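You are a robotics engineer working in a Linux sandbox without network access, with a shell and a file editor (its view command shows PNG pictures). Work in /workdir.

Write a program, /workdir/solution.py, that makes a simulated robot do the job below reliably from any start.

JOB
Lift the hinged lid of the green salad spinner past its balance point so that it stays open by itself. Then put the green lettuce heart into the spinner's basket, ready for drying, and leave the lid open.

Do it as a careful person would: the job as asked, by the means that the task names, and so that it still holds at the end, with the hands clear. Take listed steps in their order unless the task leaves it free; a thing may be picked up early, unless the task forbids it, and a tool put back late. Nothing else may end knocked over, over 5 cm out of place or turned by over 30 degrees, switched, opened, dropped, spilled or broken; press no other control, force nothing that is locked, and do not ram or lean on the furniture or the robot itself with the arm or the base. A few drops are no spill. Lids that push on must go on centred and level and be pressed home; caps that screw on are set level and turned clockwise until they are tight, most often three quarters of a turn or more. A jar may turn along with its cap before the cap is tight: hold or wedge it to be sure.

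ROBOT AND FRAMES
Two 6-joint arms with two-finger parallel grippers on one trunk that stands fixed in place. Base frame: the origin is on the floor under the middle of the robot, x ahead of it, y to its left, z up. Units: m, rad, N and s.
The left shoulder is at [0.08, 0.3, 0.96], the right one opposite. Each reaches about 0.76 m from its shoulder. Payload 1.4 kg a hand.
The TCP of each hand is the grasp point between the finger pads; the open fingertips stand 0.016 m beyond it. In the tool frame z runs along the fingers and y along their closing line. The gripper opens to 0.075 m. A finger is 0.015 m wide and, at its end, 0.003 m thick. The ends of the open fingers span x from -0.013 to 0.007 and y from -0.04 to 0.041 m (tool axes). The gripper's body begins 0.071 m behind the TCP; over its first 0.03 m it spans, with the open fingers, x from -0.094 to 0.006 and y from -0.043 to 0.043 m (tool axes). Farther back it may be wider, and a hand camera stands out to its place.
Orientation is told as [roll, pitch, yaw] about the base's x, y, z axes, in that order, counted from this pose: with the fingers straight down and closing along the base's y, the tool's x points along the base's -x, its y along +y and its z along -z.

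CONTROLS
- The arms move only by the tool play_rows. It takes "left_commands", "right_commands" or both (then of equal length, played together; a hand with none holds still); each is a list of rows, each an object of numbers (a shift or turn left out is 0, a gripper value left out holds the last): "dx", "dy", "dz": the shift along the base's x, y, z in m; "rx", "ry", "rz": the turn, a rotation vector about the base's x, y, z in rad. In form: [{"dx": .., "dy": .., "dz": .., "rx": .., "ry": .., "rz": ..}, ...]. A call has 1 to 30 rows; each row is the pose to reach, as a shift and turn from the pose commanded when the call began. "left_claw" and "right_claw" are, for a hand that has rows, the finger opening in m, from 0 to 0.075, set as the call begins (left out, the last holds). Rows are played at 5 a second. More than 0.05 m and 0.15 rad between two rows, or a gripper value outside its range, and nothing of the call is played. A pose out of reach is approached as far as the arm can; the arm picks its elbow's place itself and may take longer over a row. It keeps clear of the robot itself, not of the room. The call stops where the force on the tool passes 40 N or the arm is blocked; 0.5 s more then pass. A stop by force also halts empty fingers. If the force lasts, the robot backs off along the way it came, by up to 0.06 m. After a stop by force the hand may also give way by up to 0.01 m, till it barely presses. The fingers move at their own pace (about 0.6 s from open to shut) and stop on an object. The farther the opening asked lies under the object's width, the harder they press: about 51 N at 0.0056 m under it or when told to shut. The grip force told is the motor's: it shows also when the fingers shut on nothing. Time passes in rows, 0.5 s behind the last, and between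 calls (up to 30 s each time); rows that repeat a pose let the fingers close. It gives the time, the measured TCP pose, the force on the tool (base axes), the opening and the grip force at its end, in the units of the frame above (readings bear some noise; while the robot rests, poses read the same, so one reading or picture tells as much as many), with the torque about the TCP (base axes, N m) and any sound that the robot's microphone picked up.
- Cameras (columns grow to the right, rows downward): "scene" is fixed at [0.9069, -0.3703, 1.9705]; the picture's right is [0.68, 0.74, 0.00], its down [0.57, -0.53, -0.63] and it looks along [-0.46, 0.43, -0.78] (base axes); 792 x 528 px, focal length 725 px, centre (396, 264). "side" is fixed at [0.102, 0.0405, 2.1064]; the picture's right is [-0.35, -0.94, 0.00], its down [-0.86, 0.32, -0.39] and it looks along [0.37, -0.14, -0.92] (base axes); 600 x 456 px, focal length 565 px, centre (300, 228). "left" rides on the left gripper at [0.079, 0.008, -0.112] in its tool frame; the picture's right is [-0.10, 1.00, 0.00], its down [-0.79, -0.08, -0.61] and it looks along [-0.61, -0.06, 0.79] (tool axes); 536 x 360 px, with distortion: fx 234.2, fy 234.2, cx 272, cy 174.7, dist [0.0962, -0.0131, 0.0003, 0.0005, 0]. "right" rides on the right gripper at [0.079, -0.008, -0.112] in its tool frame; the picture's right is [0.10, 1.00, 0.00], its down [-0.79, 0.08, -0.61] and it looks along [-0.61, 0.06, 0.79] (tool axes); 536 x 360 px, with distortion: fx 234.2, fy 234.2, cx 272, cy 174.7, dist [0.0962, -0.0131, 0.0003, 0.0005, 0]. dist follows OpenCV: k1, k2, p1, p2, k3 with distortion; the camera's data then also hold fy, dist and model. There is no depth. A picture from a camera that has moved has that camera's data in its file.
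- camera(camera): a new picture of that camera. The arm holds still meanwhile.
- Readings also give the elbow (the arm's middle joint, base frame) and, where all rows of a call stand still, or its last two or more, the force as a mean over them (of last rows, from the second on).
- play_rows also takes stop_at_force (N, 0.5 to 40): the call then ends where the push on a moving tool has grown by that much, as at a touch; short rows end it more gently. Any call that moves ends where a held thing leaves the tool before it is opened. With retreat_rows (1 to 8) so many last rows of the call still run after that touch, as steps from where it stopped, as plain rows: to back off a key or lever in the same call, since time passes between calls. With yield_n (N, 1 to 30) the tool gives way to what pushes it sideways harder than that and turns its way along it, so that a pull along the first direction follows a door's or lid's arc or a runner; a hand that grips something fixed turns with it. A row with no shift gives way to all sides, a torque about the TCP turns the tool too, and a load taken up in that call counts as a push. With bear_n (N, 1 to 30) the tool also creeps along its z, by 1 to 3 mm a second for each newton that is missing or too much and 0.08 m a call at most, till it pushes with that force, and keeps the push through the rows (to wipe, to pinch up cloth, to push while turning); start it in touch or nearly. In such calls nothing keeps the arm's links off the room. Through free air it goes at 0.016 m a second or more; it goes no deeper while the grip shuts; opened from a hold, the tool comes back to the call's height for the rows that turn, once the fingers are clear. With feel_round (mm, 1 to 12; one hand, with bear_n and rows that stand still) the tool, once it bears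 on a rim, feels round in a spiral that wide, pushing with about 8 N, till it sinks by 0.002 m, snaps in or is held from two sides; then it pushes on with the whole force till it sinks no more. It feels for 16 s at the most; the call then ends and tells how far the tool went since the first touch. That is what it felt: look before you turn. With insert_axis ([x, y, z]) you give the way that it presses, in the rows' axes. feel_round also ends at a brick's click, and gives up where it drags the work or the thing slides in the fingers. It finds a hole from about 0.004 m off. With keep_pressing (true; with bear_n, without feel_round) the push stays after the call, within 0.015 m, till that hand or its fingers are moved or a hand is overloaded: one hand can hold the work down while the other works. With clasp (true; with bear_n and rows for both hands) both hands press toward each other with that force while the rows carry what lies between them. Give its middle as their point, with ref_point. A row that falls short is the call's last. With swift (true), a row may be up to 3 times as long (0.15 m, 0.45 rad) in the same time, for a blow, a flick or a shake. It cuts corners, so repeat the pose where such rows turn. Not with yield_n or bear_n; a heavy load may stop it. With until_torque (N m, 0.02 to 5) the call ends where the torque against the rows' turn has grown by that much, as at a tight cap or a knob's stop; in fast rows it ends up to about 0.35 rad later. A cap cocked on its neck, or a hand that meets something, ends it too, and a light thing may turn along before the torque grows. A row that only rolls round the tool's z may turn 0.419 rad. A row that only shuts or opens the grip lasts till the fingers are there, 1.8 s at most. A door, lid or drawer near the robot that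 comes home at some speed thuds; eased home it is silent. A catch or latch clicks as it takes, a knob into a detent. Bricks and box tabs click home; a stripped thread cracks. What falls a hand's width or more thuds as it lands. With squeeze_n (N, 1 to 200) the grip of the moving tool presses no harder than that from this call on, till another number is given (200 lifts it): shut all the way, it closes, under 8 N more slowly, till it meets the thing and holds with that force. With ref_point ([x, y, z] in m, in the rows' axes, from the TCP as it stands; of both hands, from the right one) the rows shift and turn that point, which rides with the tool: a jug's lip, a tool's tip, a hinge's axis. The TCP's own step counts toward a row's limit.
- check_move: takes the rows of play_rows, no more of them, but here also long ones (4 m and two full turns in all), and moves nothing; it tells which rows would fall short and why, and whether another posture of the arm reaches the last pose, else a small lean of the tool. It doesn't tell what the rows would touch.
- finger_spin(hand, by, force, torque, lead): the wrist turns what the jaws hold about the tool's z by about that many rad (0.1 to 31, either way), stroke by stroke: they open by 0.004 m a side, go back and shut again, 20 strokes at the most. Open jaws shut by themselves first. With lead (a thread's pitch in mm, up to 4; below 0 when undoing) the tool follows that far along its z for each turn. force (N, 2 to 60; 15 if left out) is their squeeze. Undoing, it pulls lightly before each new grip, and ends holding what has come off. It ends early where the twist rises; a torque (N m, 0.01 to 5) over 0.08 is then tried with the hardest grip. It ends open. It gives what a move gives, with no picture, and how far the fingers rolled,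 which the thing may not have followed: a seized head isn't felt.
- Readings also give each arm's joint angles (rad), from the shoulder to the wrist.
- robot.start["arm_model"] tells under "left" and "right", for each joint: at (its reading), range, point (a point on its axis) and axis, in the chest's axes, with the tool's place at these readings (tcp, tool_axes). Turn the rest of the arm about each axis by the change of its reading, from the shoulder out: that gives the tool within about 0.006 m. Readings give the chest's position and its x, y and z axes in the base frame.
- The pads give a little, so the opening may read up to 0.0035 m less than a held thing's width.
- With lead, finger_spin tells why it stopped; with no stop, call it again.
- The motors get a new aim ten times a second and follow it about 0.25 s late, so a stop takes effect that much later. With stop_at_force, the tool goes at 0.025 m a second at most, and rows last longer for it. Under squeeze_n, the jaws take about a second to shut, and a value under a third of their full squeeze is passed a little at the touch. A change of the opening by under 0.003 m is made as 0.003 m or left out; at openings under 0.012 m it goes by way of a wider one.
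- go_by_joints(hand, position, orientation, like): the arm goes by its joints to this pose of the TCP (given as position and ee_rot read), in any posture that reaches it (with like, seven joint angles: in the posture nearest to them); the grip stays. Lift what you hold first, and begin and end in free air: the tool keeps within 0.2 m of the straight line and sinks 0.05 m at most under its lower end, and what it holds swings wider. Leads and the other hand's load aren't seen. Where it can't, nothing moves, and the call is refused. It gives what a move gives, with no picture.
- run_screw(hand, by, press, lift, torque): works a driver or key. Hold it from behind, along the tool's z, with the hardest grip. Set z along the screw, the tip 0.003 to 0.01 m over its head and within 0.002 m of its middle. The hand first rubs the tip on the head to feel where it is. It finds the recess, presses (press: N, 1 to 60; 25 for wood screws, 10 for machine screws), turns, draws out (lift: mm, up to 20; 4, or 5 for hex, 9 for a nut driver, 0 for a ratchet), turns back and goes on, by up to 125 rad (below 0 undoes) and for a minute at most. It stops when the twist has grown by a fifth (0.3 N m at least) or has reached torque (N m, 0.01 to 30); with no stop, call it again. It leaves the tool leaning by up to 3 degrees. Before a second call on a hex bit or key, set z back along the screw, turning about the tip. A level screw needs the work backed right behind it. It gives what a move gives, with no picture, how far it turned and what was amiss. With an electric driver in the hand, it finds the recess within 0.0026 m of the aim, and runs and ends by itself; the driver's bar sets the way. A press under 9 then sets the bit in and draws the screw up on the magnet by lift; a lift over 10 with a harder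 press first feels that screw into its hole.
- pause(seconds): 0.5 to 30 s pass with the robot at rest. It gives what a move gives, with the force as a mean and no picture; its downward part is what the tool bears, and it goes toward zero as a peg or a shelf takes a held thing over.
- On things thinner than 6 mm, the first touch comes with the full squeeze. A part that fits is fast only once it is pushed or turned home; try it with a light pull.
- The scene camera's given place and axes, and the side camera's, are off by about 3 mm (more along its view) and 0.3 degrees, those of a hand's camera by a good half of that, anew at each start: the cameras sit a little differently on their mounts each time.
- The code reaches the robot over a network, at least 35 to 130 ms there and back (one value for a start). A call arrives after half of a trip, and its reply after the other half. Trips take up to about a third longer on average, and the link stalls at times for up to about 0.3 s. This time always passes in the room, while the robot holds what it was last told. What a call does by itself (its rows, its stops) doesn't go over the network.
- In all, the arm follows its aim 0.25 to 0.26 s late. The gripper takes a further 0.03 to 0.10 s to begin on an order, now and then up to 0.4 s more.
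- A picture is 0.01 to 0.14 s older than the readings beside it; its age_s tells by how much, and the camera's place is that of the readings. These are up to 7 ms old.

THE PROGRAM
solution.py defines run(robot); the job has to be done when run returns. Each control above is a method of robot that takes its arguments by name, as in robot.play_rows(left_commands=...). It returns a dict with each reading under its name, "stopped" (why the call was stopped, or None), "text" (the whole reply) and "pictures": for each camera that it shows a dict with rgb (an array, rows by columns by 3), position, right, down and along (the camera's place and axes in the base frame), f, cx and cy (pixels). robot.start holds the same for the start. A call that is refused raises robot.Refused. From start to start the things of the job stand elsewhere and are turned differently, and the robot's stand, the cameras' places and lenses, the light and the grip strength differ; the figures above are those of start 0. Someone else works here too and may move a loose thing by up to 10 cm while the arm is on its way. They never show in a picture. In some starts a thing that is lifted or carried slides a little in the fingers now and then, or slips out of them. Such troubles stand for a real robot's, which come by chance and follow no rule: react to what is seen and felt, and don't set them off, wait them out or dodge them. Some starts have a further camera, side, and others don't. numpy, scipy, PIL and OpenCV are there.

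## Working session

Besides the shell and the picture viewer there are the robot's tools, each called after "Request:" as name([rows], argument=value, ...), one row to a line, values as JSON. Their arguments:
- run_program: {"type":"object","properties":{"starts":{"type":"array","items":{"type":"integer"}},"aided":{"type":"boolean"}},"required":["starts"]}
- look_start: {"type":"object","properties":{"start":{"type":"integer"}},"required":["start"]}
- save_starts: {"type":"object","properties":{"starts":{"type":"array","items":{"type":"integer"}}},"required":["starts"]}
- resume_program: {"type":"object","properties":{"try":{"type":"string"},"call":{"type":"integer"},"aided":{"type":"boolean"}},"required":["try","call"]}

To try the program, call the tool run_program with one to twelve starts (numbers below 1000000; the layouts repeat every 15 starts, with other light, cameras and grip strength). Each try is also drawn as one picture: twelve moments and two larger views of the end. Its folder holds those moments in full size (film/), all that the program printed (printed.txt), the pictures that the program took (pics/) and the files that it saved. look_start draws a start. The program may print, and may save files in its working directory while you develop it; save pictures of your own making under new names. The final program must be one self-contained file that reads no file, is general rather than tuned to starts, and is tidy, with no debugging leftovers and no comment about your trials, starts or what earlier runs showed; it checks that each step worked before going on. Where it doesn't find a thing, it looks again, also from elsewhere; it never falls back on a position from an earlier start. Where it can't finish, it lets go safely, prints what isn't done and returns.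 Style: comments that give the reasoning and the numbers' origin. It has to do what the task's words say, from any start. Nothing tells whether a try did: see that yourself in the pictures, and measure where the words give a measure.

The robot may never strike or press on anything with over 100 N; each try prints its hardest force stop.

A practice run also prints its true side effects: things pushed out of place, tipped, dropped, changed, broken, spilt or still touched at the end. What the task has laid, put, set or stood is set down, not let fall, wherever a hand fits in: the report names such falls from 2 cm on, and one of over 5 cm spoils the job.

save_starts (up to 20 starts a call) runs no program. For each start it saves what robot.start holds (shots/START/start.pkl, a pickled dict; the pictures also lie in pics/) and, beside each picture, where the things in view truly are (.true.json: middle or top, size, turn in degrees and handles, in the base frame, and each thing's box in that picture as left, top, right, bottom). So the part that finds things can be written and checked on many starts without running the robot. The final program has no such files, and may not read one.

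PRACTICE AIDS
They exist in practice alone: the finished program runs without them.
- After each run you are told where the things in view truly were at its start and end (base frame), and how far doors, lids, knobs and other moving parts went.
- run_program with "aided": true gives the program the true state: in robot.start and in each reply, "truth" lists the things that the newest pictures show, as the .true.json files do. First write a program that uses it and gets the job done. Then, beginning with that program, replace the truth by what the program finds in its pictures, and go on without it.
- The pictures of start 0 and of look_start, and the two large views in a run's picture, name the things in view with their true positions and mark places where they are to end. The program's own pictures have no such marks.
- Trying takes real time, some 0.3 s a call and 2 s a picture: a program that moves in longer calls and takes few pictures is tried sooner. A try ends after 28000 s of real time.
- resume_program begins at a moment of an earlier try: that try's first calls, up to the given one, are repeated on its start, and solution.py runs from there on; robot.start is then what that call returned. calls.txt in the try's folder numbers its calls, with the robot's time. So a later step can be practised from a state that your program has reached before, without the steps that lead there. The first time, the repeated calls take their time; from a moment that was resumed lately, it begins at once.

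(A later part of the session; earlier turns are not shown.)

```bash
cd /workdir; cat src/1_geometry.py src/2_vision.py
```

```text
"""Open the salad spinner's lid and lay the lettuce heart in its basket.

The lid has no overhang to hook, and its handle swings out of reach, so both arms open it: one
raises it a little by the handle, the other goes under it and pushes it over. The lettuce is then
taken by its slim stem half and set down on the basket's floor.

The hands lie up to 25 mm and 6 degrees from where they are read. One Kalman filter therefore holds
the places of the things together with the errors of arms and cameras; every picture corrects it
by fitting the things' outlines. Poses are chosen anew each time for reach and clearance.
Lengths are in m, angles in rad.
"""
from collections import namedtuple
from functools import reduce

import cv2
import numpy as np
from scipy import optimize
from scipy.spatial.transform import Rotation as Rot

DEG = np.pi / 180


def rot(axis, angle):
    """Rotation matrices about x, y or z for an array of angles."""
    angle = np.asarray(angle, float)
    i, j = {"x": (1, 2), "y": (2, 0), "z": (0, 1)}[axis]
    m = np.zeros(angle.shape + (3, 3))
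    m[..., 3 - i - j, 3 - i - j] = 1
    m[..., i, i] = m[..., j, j] = np.cos(angle)
    m[..., j, i] = np.sin(angle)
    m[..., i, j] = -np.sin(angle)
    return m


def apply(m, v):
    return (m @ np.asarray(v, float)[..., None])[..., 0]


def placed(origin, axes, points):
    """Points (n, 3) of a frame, or of a stack of frames, in the outer frame."""
    return origin[..., None, :] + points @ np.swapaxes(axes, -1, -2)


def vector(*parts):
    return np.stack(np.broadcast_arrays(*parts), -1).astype(float)


def length(v):
    return np.sqrt(np.einsum("...i,...i->...", v, v))


def ring(radius, z, count=32):
    angle = np.linspace(0, 2 * np.pi, count, endpoint=False)
    return vector(radius * np.cos(angle), radius * np.sin(angle), z)


def grid(*values):
    """Every combination of the values, one to a row; of three pairs, a box's corners."""
    return np.stack(np.meshgrid(*values, indexing="ij"), -1).reshape(-1, len(values)).astype(float)


def signed_distance(*beyond):
    """Distance to a box or cylinder, from how far a point lies beyond each of its bounds."""
    return np.sqrt(sum(np.maximum(b, 0) ** 2 for b in beyond)) + np.minimum(reduce(np.maximum, beyond), 0)


# ---------------------------------------------------------------- the arms
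# Links and joint ranges are those of robot.start["arm_model"]. The joints as used here: turn,
# shoulder, elbow, wrist pitch, wrist yaw (0 = straight) and roll.
BASE = {"left": np.array([0.06, 0.3, 0.96]), "right": np.array([0.06, -0.3, 0.96])}
SHOULDER_OUT, UPPER, WRIST_LINK = 0.02, 0.264, 0.074
FOREARM = np.array([0.245, 0.0, 0.06])
TCP_FROM_WRIST = np.array([0.044, 0.0, 0.1663])
Q_LOW = np.array([-2.5, -1.536, 0.035, -1.536, -1.536, -2.059])
Q_HIGH = np.array([2.5, 2.059, 3.054, 1.536, 1.536, 2.059])
DOWN = np.diag([-1.0, 1.0, -1.0])  # tool axes at roll = pitch = yaw = 0
OPEN, FINGERTIP = 0.075, 0.016


def tool_axes(heading, tilt, roll=0.0, side=0.0):
    """The tool, tilted up from straight down towards a heading, then swung aside and rolled."""
    return rot("z", heading) @ rot("y", -np.asarray(tilt)) @ rot("x", side) @ rot("z", roll) @ DOWN


def bearing(hand, point):
    return np.arctan2(point[..., 1] - BASE[hand][1], point[..., 0] - BASE[hand][0])


def forward(hand, q):
    """TCP, tool axes, and the places of elbow and wrist-pitch joint; q may be a stack."""
    turn = rot("z", q[..., 0])
    upper = turn @ rot("y", q[..., 1])
    fore = upper @ rot("y", q[..., 2] - np.pi / 2)
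    link = fore @ rot("y", q[..., 3] - np.pi / 2)
    tool = link @ rot("x", q[..., 4]) @ rot("z", q[..., 5]) @ DOWN
    elbow = BASE[hand] + turn[..., 0] * SHOULDER_OUT + upper[..., 2] * UPPER
    pitch_joint = elbow + apply(fore, FOREARM)
    tcp = pitch_joint - link[..., 2] * WRIST_LINK + apply(tool, TCP_FROM_WRIST)
    return tcp, tool, elbow, pitch_joint


def inverse(hand, tcp, tool):
    """Joints for a stack of poses, and the elbow's bend; a bend below 0 means out of reach."""
    wrist = tcp - apply(tool, TCP_FROM_WRIST) - BASE[hand]
    turn = np.arctan2(wrist[..., 1], wrist[..., 0])
    local = rot("z", -turn) @ tool @ DOWN  # = Ry(pitch) Rx(yaw) Rz(roll)
    pitch = np.arctan2(local[..., 0, 2], local[..., 2, 2])
    yaw = -np.arcsin(np.clip(local[..., 1, 2], -1, 1))
    roll = np.arctan2(local[..., 1, 0], local[..., 1, 1])
    out = length(wrist[..., :2]) - SHOULDER_OUT + WRIST_LINK * np.sin(pitch)
    up = wrist[..., 2] + WRIST_LINK * np.cos(pitch)
    fore = length(FOREARM)
    cos_bend = (out ** 2 + up ** 2 - UPPER ** 2 - fore ** 2) / (2 * UPPER * fore)
    bend = np.arccos(np.clip(cos_bend, -1, 1))
    shoulder = np.arctan2(out, up) - np.arctan2(fore * np.sin(bend), UPPER + fore * np.cos(bend))
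    elbow = bend + np.arctan2(FOREARM[2], FOREARM[0])
    wrist_pitch = (pitch - shoulder - elbow) % (2 * np.pi) - np.pi
    return vector(turn, shoulder, elbow, wrist_pitch, yaw, roll), np.where(cos_bend < 1, bend, 1 - cos_bend)


def gripper_spheres(hand, gap):
    """The gripper as spheres (x, y, z, radius) in tool axes, measured in pictures of it."""
    finger = [(0.005, 0.0015, 0.014, 0.002), (-0.009, 0.0015, 0.014, 0.002),
              (0.002, 0.004, -0.01, 0.005), (-0.018, 0.004, -0.01, 0.005),
              (-0.002, 0.008, -0.033, 0.008), (-0.033, 0.008, -0.033, 0.008),
              (-0.004, 0.012, -0.056, 0.011), (-0.045, 0.012, -0.056, 0.011), (-0.084, 0.012, -0.056, 0.011)]
    spheres = [(x, side * (gap / 2 + y), z, r) for x, y, z, r in finger for side in (-1, 1)]
    spheres += [(x, y, -0.072, 0.014) for x in (-0.008, -0.045, -0.08) for y in (-0.036, 0, 0.036)]
    spheres += [(-0.078, 0, -0.095, 0.02)] + [(-0.044, 0, z, 0.03) for z in (-0.10, -0.135, -0.17)]
    lens = 0.008 if hand == "left" else -0.008  # the camera stands out on a stalk
    spheres += [(x, lens, -0.116, 0.007) for x in np.arange(0, 0.07, 0.015)] + [(0.083, lens, -0.117, 0.017)]
    return np.array(spheres)


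# Parts of the list that body() gives, which runs from the fingertips to the shoulder.
BEHIND_TIPS, BEHIND_FINGERS = slice(8, None), slice(12, None)


def body(hand, q, gap):
    """Centres (..., n, 3) and radii (n) of spheres that cover gripper, wrist and arm."""
    tcp, tool, elbow, pitch_joint = forward(hand, q)
    gripper = gripper_spheres(hand, gap)
    link = rot("z", q[..., 0]) @ rot("y", q[..., 1:4].sum(-1) - np.pi)
    yaw_motor = tcp - apply(tool, TCP_FROM_WRIST) + 0.06 * link[..., 0]
    centres = [placed(tcp, tool, gripper[:, :3]), yaw_motor[..., None, :]]
    for a, b in ((pitch_joint, elbow), (elbow, BASE[hand])):
        centres.append(a[..., None, :] + (b - a)[..., None, :] * np.arange(0, 1, 0.25)[:, None])
    return np.concatenate(centres, -2), np.r_[gripper[:, 3], 0.042, np.full(8, 0.048)]


# ---------------------------------------------------------------- the things
# Sizes are measured in pictures. A spinner is (x, y of its axis, yaw, lid angle); at yaw 0 the
# hinge is on its far side and the crank on its right.
TABLE, CLUTTER = 0.9, 0.96  # the table's top, and the top of the low things that lie about on it
BOWL_RADIUS, BOWL_TOP = 0.12, 1.066
RIM_RADIUS, RIM_TOP = 0.099, 1.051  # the basket within the bowl
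FLOOR_RADIUS, FLOOR = 0.085, 0.954
HINGE = np.array([0.125, 0.0, 1.071])
LID_STOP = 100 * DEG
# In the lid's frame, which has its origin on the hinge:
LID_MIDDLE, LID_RADIUS, LID_HALF = np.array([-0.125, 0.0, 0.0]), 0.1207, 0.0035
HANDLE, HANDLE_HALF = np.array([-0.228, 0.0, 0.016]), np.array([0.006, 0.025, 0.013])
# Gearbox with crank, in the spinner's frame:
GEARBOX, GEARBOX_HALF = np.array([0.0, -0.18, 0.975]), np.array([0.03, 0.09, 0.075])

# The lettuce's x runs from its stem to its leafy end. The profile (x, radius) is that of its green
# part; the pale stem end, 0.012 long, can't be told from wood.
PROFILE = [(-0.059, 0.018), (-0.04, 0.025), (-0.02, 0.0305), (0.0, 0.033), (0.02, 0.035),
           (0.04, 0.032), (0.055, 0.025), (0.066, 0.013)]
LEAVES = np.concatenate([ring(r, x, 16)[:, [2, 0, 1]] * (1, 1, 0.92) for x, r in PROFILE])
CORE = vector([-0.052, -0.03, -0.005, 0.02, 0.045], 0, 0)  # spheres that cover all of it
CORE_RADII = np.array([0.02, 0.028, 0.032, 0.034, 0.028])
LYING = 0.031  # the height of its middle over what it lies on


def lid_frame(spinner, angle=None):
    """Origin and axes of the lid; the spinner or the angle may be a stack."""
    turn = rot("z", spinner[..., 2])
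    hinge = vector(spinner[..., 0], spinner[..., 1], 0) + apply(turn, HINGE)
    return hinge, turn @ rot("y", spinner[..., 3] if angle is None else angle)


def to_lid(points, spinner, angle=None):
    """Distance of points (..., n, 3) from the lid."""
    hinge, axes = lid_frame(spinner, angle)
    p = (points - hinge) @ axes - LID_MIDDLE
    return signed_distance(length(p[..., :2]) - LID_RADIUS, np.abs(p[..., 2]) - LID_HALF)


def to_wall(points, spinner):
    """Distance from the sides of basket and bowl, and from the gearbox."""
    p = (points - (spinner[0], spinner[1], 0)) @ rot("z", spinner[2])
    r, z = length(p[..., :2]), p[..., 2]
    inner = np.interp(z, (FLOOR, RIM_TOP), (FLOOR_RADIUS, RIM_RADIUS - 0.002))
    basket = signed_distance(np.maximum(inner - r, r - BOWL_RADIUS), z - RIM_TOP)
    bowl = signed_distance(np.abs(r - BOWL_RADIUS + 0.003) - 0.003, z - BOWL_TOP)
    gearbox = signed_distance(*(np.abs(p[..., i] - GEARBOX[i]) - GEARBOX_HALF[i] for i in range(3)))
    return np.minimum(np.minimum(basket, bowl), gearbox)


def to_spheres(points, centres, radii):
    squared = (points ** 2).sum(-1, keepdims=True) - 2 * points @ centres.T + (centres ** 2).sum(-1)
    return (np.sqrt(np.maximum(squared, 0)) - radii).min(-1)


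# ---------------------------------------------------------------- pictures
# The filter's state: spinner; lettuce (x, y, z, yaw, pitch); for each arm six joint offsets and a
# shift; for each fixed camera a shift and a turn.
SPINNER, LID_ANGLE, LETTUCE = slice(0, 4), 3, slice(4, 9)
ERRORS = {"left": slice(9, 18), "right": slice(18, 27), "scene": slice(27, 33), "side": slice(33, 39)}
GREEN = 0.03  # greenness of lid and leaves is 0.1 to 0.4, that of wood, white and grey below 0


def true_pose(hand, q, x):
    """Where the tool is by the state x when the joints read q."""
    error = x[ERRORS[hand]]
    tcp, tool = forward(hand, q + error[:6])[:2]
    return tcp + error[6:], tool


def camera_pose(picture):
    axes = np.array([picture["right"], picture["down"], picture["along"]], float).T
    return np.array(picture["position"], float), Rot.from_matrix(axes).as_matrix()


def sample(image, pixels):
    """The image at pixels (rows, n, 2), also between them; NaN outside of it."""
    pixels = pixels.astype(np.float32)
    return cv2.remap(image, pixels[..., 0], pixels[..., 1], cv2.INTER_LINEAR, borderValue=np.nan)


class View:
    """One picture and its camera. What the arms hide in it is marked as blind."""

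    def __init__(self, name, picture, arms, x):
        self.name = name
        self.joints = {hand: arm.q for hand, arm in arms.items()}
        self.told = arms[name].mount if name in arms else camera_pose(picture)
        self.f = np.array([picture["f"], picture.get("fy") or picture["f"]], float)
        # The centre is given from the picture's corner; arrays count from the first pixel's middle.
        self.centre = np.array([picture["cx"], picture["cy"]], float) - 0.5
        self.dist = np.zeros(5) if picture.get("dist") is None else np.array(picture["dist"], float)
        red, green, blue = cv2.split(cv2.GaussianBlur(np.asarray(picture["rgb"], np.float32), (0, 0), 0.8))
        # Ratios bear changes of light; the 20 keeps grain in the dark from counting as colour.
        self.green = (green - np.maximum(red, blue)) / (green + 20)
        self.lack_of_blue = (green - blue) / (green + 20)
        self.wood = (red > green - 5) & (green > 0.55 * red) & (blue < 0.88 * red + 35 * (green > 240)) & (red > 60)
        self.brightness = np.log(green + 20)
        # What falls outward across each kind of edge. Leaves, lit or black with shade, lie near -65.
        self.levels = {"paint": green - red, "leaf": green - red - 20 * self.brightness,
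                       "white": np.log(blue + 20), "shade": self.brightness}
        self.aim(x)
        self.blind = np.zeros(green.shape, np.uint8)
        for arm in arms.values():
            if arm.hand == name:
                self.cover_own_gripper(*true_pose(name, arm.q, x), arm.gap)
            else:
                self.cover_spheres(*arm.spheres(arm.q, arm.gap))

    def aim(self, x):
        """Puts the camera where the state x has it."""
        if self.name in BASE:
            tcp, tool = true_pose(self.name, self.joints[self.name], x)
            self.place, self.axes = tcp + tool @ self.told[0], tool @ self.told[1]
        else:
            error = x[ERRORS[self.name]]
            self.place, self.axes = self.told[0] + error[:3], Rot.from_rotvec(error[3:]).as_matrix() @ self.told[1]

    def depth(self, points):
        return (points - self.place) @ self.axes[:, 2]

    def project(self, points):
        p = (points - self.place) @ self.axes
        xy = p[..., :2] / np.maximum(p[..., 2:], 1e-3)
        r2 = np.minimum((xy ** 2).sum(-1, keepdims=True), 3.0)  # the polynomial holds only in the picture
        k1, k2, _, _, k3 = self.dist
        return np.clip(xy * (1 + r2 * (k1 + r2 * (k2 + r2 * k3))) * self.f + self.centre, -4e3, 4e3)

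    def silhouette(self, parts, spare=0):
        """The pixels that these convex parts cover, with some to spare round them."""
        mask = np.zeros(self.green.shape, np.uint8)
        for part in parts:
            ahead = part[self.depth(part) > 0.01]
            if len(ahead) > 2:
                cv2.fillConvexPoly(mask, cv2.convexHull(self.project(ahead).round().astype(np.int32)), 1)
        return cv2.dilate(mask, np.ones((2 * spare + 1,) * 2, np.uint8))

    def cover_own_gripper(self, tcp, tool, gap):
        """Two wedge-shaped fingers on a rail and a housing."""
        parts = [grid((-0.094, 0.006), (-gap / 2 - 0.024, gap / 2 + 0.024), (-0.075, -0.056)),
                 grid((-0.094, 0.006), (-0.048, 0.048), (-0.11, -0.07))]
        for side in (-1, 1):
            parts.append(np.r_[grid((-0.013, 0.007), side * (gap / 2 + np.array([0, 0.003])), FINGERTIP),
                               grid((-0.06, 0.006), side * (gap / 2 + np.array([0, 0.024])), -0.06)])
        self.blind |= self.silhouette([placed(tcp, tool, part) for part in parts], spare=3)

    def cover_spheres(self, centres, radii):
        """The 0.012 more closes the gaps between the spheres and allows for the arm's error."""
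        for pixel, depth, radius in zip(self.project(centres), self.depth(centres), radii + 0.012):
            if depth > radius:
                cv2.circle(self.blind, (int(pixel[0]), int(pixel[1])), int(self.f[0] * radius / depth), 1, -1)

    def outline(self, corners, *parts):
< truncated lines 304-352 >
...  votes = np.where(blind > 0, np.nan, mask).astype(np.float32)
        on, beside = (np.concatenate([sample(votes, self.project(points[i:i + 20000]))
                                      for i in range(0, len(points), 20000)]) for points in (inside, outside))
        return np.nan_to_num(2 * on - 1).mean(1) - np.nan_to_num(beside).mean(1)


# ---------------------------------------------------------------- the filter
class Belief:
    """Mean x and covariance of the state."""

    def __init__(self):
        self.x, self.cov = np.zeros(39), np.zeros((39, 39))
        for camera in ("scene", "side"):  # 3 mm and 0.3 degrees off, as the robot's description says
            self.loosen(ERRORS[camera], [0.003] * 3 + [0.3 * DEG] * 3)

    def loosen(self, block, spread):
        self.cov[block, block] += np.diag(np.square(spread))

    def reset(self, block, mean, spread):
        self.x[block] = mean
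        self.cov[block, :] = self.cov[:, block] = 0
        self.loosen(block, spread)

    def add_arm(self, hand, q):
        """The joints' offsets, as found by comparing hand cameras with known places, cancel at the TCP
        to some 4 mm when the fingers point down, as they do in the posture q."""
        shift = (forward(hand, q)[0] - forward(hand, q + 1e-4 * np.eye(6))[0]).T / 1e-4
        effect = np.r_[np.eye(6), shift] * np.array([0.7, 0.5, 0.9, 3.2, 1.5, 2.2]) * DEG
        self.cov[ERRORS[hand], ERRORS[hand]] = effect @ effect.T
        self.loosen(ERRORS[hand], [0] * 6 + [0.004] * 3)

    def arm_moved(self, hand, angle):
        """Play and flex change with the posture, by about 1.5 mm and 0.4 degrees for a rad."""
        self.loosen(ERRORS[hand], np.sqrt(angle) * np.array([0] * 3 + [0.3 * DEG] * 3 + [0.0012] * 3))

    def measure(self, thing, view, x, reach):
        """Samples the thing's outline in one view and seeks the edges that go with it.

        Gives the edges' distances (px), their slopes by the state, the distance that still counts
        as a hit, the number of hits that would be full support, and how far edges were sought."""
        view.aim(x)
        corners = thing.corners(x, view)
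        blind = thing.blind(view).astype(np.float32)
        contours = [c for c in thing.contours(view, corners, x) if len(c[1])]
        if not contours:
            return np.zeros(0), np.zeros((0, len(x))), 1.0, 1.0, 0.0
        mix, normals = (np.concatenate([c[k] for c in contours]) for k in (1, 2))
        kinds = np.concatenate([[c[0]] * len(c[1]) for c in contours])
        pixels = view.project(mix @ corners)
        slope = np.zeros((len(mix), len(x)))
        for i in np.r_[thing.block, ERRORS[view.name]]:
            nudged = x + 1e-4 * np.eye(len(x))[i]
            view.aim(nudged)
            slope[:, i] = ((view.project(mix @ thing.corners(nudged, view)) - pixels) * normals).sum(1) / 1e-4
        view.aim(x)
        tolerance = 1 + thing.roughness * view.f[0] / np.median(length(mix @ corners - view.place))
        in_sight = sample(blind, pixels[None])[0] == 0
        # Seek as far as the state is in doubt at first, and only within the tolerance at last.
        doubt = np.sqrt(np.einsum("ni,ij,nj->n", slope, self.cov, slope)[in_sight].max(initial=0))
        radius = np.ceil(2 * tolerance + reach * min(2 * doubt, 45))
        distance = np.full(len(mix), np.nan)
        for kind in set(kinds[in_sight]):
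            chosen = in_sight & (kinds == kind)
            distance[chosen] = view.edges(kind, pixels[chosen], normals[chosen], radius, tolerance, blind)
        # A short piece of the outline proves little.
        full = max(in_sight.sum(), np.clip(len(mix) / 3, 15, 50))
        return distance[in_sight], slope[in_sight], tolerance, full, radius

    def fit(self, thing, views):
        """An iterated, robust update by the thing's outline; the belief itself stays as it is."""
        x, unit = self.x.copy(), np.eye(len(self.x))
        for reach in (1, 0.7, 0.45, 0.25, 0.12, 0.05, 0, 0):
            seen = [self.measure(thing, view, x, reach) for view in views]
            step = np.zeros(len(x))
            for _ in range(4):
                information, pull = np.zeros_like(unit), np.zeros(len(x))
                for distance, slope, tolerance, _, radius in seen:
                    found = ~np.isnan(distance)
                    off, slope = distance[found], slope[found]
                    scale = max(tolerance, 0.35 * radius)
                    # Neighbouring samples err alike, so a view counts as 25 of them at the most.
                    weight = min(1, 25 / max(len(off), 1)) / (scale + (off - slope @ step) ** 2 / scale) ** 2
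                    information += slope.T * weight @ slope
                    pull += slope.T @ (weight * (off + slope @ (x - self.x)))
                cov = np.linalg.solve(unit + self.cov @ information, self.cov)
                change = cov @ pull
                step = self.x + change - x
            x = x + step
        support = [np.sum(np.abs(distance - slope @ step) < tolerance) / full
                   for distance, slope, tolerance, full, _ in seen]
        return Fit(x, (cov + cov.T) / 2, np.array(support), change @ (pull - information @ change))

    def fit_anew(self, thing, views, mean, spread):
        """The same, forgetting where the thing was."""
        trial = Belief()
        trial.x, trial.cov = self.x.copy(), self.cov.copy()
        trial.reset(thing.block, mean, spread)
        return trial.fit(thing, views)

    def accept(self, fit):
        self.x, self.cov = fit.x, fit.cov


# support: for each view the share of the outline in sight that has its edge.
# surprise: the squared length of the correction, in standard deviations.
Fit = namedtuple("Fit", "x cov support surprise")
SEARCH_X, SEARCH_Y = (0.3, 0.86), (-0.6, 0.62)  # the part of the table within the arms' reach


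class Spinner:
    """How the spinner shows in pictures: by lid and handle, and when open by the basket's rim."""
    name, block, roughness = "salad spinner", SPINNER, 0.0008
    LID = np.r_[ring(LID_RADIUS, -LID_HALF), ring(LID_RADIUS, LID_HALF)] + LID_MIDDLE
    GRIP = HANDLE + HANDLE_HALF * grid((-1, 1), (-1, 1), (-1, 1))
    PARTS = np.split(np.arange(104), (64, 72))  # lid, handle and rim among the corners

    def __init__(self, belief):
        self.belief, self.lettuce, self.known = belief, None, False

    @property
    def state(self):
        return self.belief.x[SPINNER]

    def corners(self, x, view=None):
        rim = ring(RIM_RADIUS, RIM_TOP) + (x[0], x[1], 0)
        return np.r_[placed(*lid_frame(x[SPINNER]), np.r_[self.LID, self.GRIP]), rim]

    def solids(self):
        """Lid, bowl and gearbox as convex parts."""
        frame = vector(*self.state[:2], 0), rot("z", self.state[2])
        return [self.corners(self.belief.x)[:72],
                placed(*frame, np.r_[ring(BOWL_RADIUS, TABLE), ring(BOWL_RADIUS, BOWL_TOP)]),
                placed(*frame, GEARBOX + GEARBOX_HALF * grid((-1, 1), (-1, 1), (-1, 1)))]

    def blind(self, view):
        if self.lettuce.holder is None:
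            return view.blind
        return view.blind | view.silhouette([self.lettuce.corners(self.belief.x, view)], spare=8)

    def contours(self, view, corners, x):
        lid, handle, rim = self.PARTS
        contours = []
        for mix, normals in view.outline(corners, lid, handle):
            if view.place[2] < BOWL_TOP:  # from below, the bowl hides what is seen across its top
                points = mix @ corners
                share = (points[:, 2:] - BOWL_TOP) / (points[:, 2:] - view.place[2])
                clear = length((points + (view.place - points) * share)[:, :2] - x[:2]) > BOWL_RADIUS - 0.004
                mix, normals = mix[clear], normals[clear]
            contours.append(("paint", mix, normals))
        if x[LID_ANGLE] < 10 * DEG and view.place[2] > BOWL_TOP + 0.05:
            contours.append(("shade", *view.outline(corners, handle)[0]))
        if x[LID_ANGLE] > 80 * DEG and view.place[2] > BOWL_TOP + 0.03:
            contours.append(("white", *view.outline(corners, rim, lid)[0]))
        return contours

    def search(self, views):
        """Tries the lid's disc at every place and angle; gives the states to fit from."""
        yaw, angle = self.state[2:]
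        guesses = grid(np.arange(*SEARCH_X, 0.015), np.arange(*SEARCH_Y, 0.015), yaw, np.arange(0, 101, 10) * DEG)
        inside = placed(*lid_frame(guesses), np.r_[ring(0.105, 0, 16), ring(0.055, 0, 6)] + LID_MIDDLE)
        outside = placed(*lid_frame(guesses), ring(0.14, 0, 16) + LID_MIDDLE)
        score = sum(view.match(view.green > GREEN, self.blind(view), inside, outside) for view in views)
        # A single view leaves some doubt about the angle: the one expected gets the benefit.
        best = guesses[np.argmax(score - 0.15 * np.minimum(np.abs(guesses[:, 3] - angle), 0.5))]
        if score.max() < 0.4:
            return []
        return [(best, (0.012, 0.012, 6 * DEG, 6 * DEG if best[3] else 0.3 * DEG))]

    def find_handle(self, views):
        """Sets the yaw of a shut spinner: the handle is the only place on the lid that has edges."""
        guesses = grid(*self.state[:2], np.arange(-90, 91, 2) * DEG, 0)
        points = placed(*lid_frame(guesses), HANDLE + HANDLE_HALF * grid((-1, 0, 1), np.linspace(-1, 1, 7), (-1, 0)))
        score = np.zeros(len(guesses))
        for view in views:
            view.aim(self.belief.x)
            on_lid = view.silhouette([self.corners(self.belief.x)[:64]]) & (view.green > GREEN) & (1 - view.blind)
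            contrast = np.hypot(*np.gradient(view.brightness)) * cv2.erode(on_lid, np.ones((5, 5), np.uint8))
            score += np.nan_to_num(sample(cv2.GaussianBlur(contrast, (0, 0), 1.5), view.project(points))).mean(1)
        self.belief.reset(slice(2, 3), guesses[score.argmax(), 2], [4 * DEG])


class Lettuce:
    """How the lettuce shows in pictures. While it is held, its state is its pose in a frame that
    rides with the hand and was the base frame at the moment of the grip."""
    name, block, roughness = "lettuce heart", LETTUCE, 0.002

    def __init__(self, belief, spinner):
        self.belief, self.spinner, spinner.lettuce = belief, spinner, self
        self.holder = self.gripped_at = None

    @property
    def state(self):
        return self.belief.x[LETTUCE]

    @staticmethod
    def frame(state):
        return state[..., :3], rot("z", state[..., 3]) @ rot("y", state[..., 4])

    def in_tool(self, x):
        """Middle and axes of the held lettuce in tool axes."""
        (middle, axes), (tcp, tool) = self.frame(x[LETTUCE]), self.gripped_at
        return (middle - tcp) @ tool, tool.T @ axes

    def swung(self, angle):
        """The state of the held lettuce after a swing between the jaws."""
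        (middle, axes), tcp = self.frame(self.state), self.gripped_at[0]
        return np.r_[tcp + axes @ rot("y", angle) @ axes.T @ (middle - tcp), self.state[3], self.state[4] + angle]

    def corners(self, x, view):
        if self.holder is None:
            return placed(*self.frame(x[LETTUCE]), LEAVES)
        return placed(*true_pose(self.holder, view.joints[self.holder], x), placed(*self.in_tool(x), LEAVES))

    def blind(self, view):
        solids = self.spinner.solids()
        return view.blind | view.silhouette(solids if self.holder is None else solids[:1], spare=4)

    def contours(self, view, corners, x):
        mix, normals = view.outline(corners, np.arange(len(corners)))[0]
        sides = mix[:, :16].sum(1) < 0.99
        # At the stem the green ends along that half of the first ring which faces the camera.
        end, pixels = corners[:16], view.project(corners[:16])
        sight = view.place - end
        facing = ((end - end.mean(0)) * sight).sum(1) > 0.008 * length(sight)
        across = (np.roll(pixels, -1, 0) - np.roll(pixels, 1, 0))[:, ::-1] * (1, -1)
        outward = view.project(end + 0.1 * (end.mean(0) - corners.mean(0))) - pixels
        across *= (np.sign((across * outward).sum(1)) / (length(across) + 1e-9))[:, None]
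        return [("leaf", mix[sides], normals[sides]), ("leaf", np.eye(len(corners))[:16][facing], across[facing])]

    @staticmethod
    def leafy(view):
        """Leaves have far less blue in them (a lack of 0.45 to 0.7) than green paint (under 0.3)."""
        return (view.green > GREEN) & (view.lack_of_blue > 0.33)

    def search(self, views):
        """Tries its outline at every place and yaw on the table; gives both ways round to fit from."""
        guesses = grid(np.arange(*SEARCH_X, 0.01), np.arange(*SEARCH_Y, 0.01), TABLE + LYING, np.arange(12) * 15 * DEG, 0)
        guesses = guesses[length(guesses[:, :2] - self.spinner.state[:2]) > BOWL_RADIUS + 0.02]
        inside = placed(*self.frame(guesses), np.r_[ring(1, 0, 10) * (0.05, 0.02, 0), grid((-0.025, 0, 0.025), 0, 0)])
        outside = placed(*self.frame(guesses), ring(1, 0, 12) * (0.09, 0.058, 0))
        score = sum(view.match(self.leafy(view), self.blind(view), inside, outside) for view in views)
        if score.max() < 0.3:
            return []
        best = guesses[score.argmax()]
        return [(best + (0, 0, 0, turn, 0), (0.012, 0.012, 0.002, 12 * DEG, 2 * DEG)) for turn in (0, np.pi)]

    def clutter(self, views):
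        """A function that tells for points how cluttered the table is within 0.05 m, from 0 to 1.
        Bare table has the colour of wood and no sharp edges."""
        cell = 0.005
        xs, ys = np.arange(*SEARCH_X, cell), np.arange(*SEARCH_Y, cell)
        points = grid(xs, ys, TABLE + 0.01).reshape(len(xs), len(ys), 3)
        votes = []
        for view in views:
            view.aim(self.belief.x)
            taken = ~view.wood | (np.hypot(*np.gradient(view.brightness)) > 0.1)
            hidden = self.blind(view) | view.silhouette([self.corners(self.belief.x, view)], spare=12)
            votes.append(sample(np.where(hidden, np.nan, taken).astype(np.float32), view.project(points)))
        taken = np.nan_to_num(np.fmax.reduce(votes), nan=0.02)  # what no camera sees is slightly in doubt
        near = np.minimum(10 * cv2.blur(taken, (21, 21)), 1)
        return lambda at: sample(near, (at[..., 1::-1] - (ys[0], xs[0])).clip(0, cell * (np.array(near.shape[::-1]) - 2)) / cell)

    def share_in_basket(self, view):
        """The leaves seen through the basket's opening, as a share of what a whole lettuce shows there."""
        view.aim(self.belief.x)
        x, y, yaw, _ = self.spinner.state
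        opening = view.silhouette([ring(RIM_RADIUS - 0.008, RIM_TOP) + (x, y, 0)])
        # The green gearbox reaches a little way into the basket.
        gearbox = placed(vector(x, y, 0), rot("z", yaw), grid((-0.035, 0.035), (-0.12, -0.075), (0.99, RIM_TOP)))
        opening &= 1 - (view.blind | view.silhouette([gearbox, self.spinner.solids()[0]], spare=2))
        return (opening & self.leafy(view)).sum() / max(view.silhouette([LEAVES + (x, y, FLOOR + LYING)]).sum(), 1)
```

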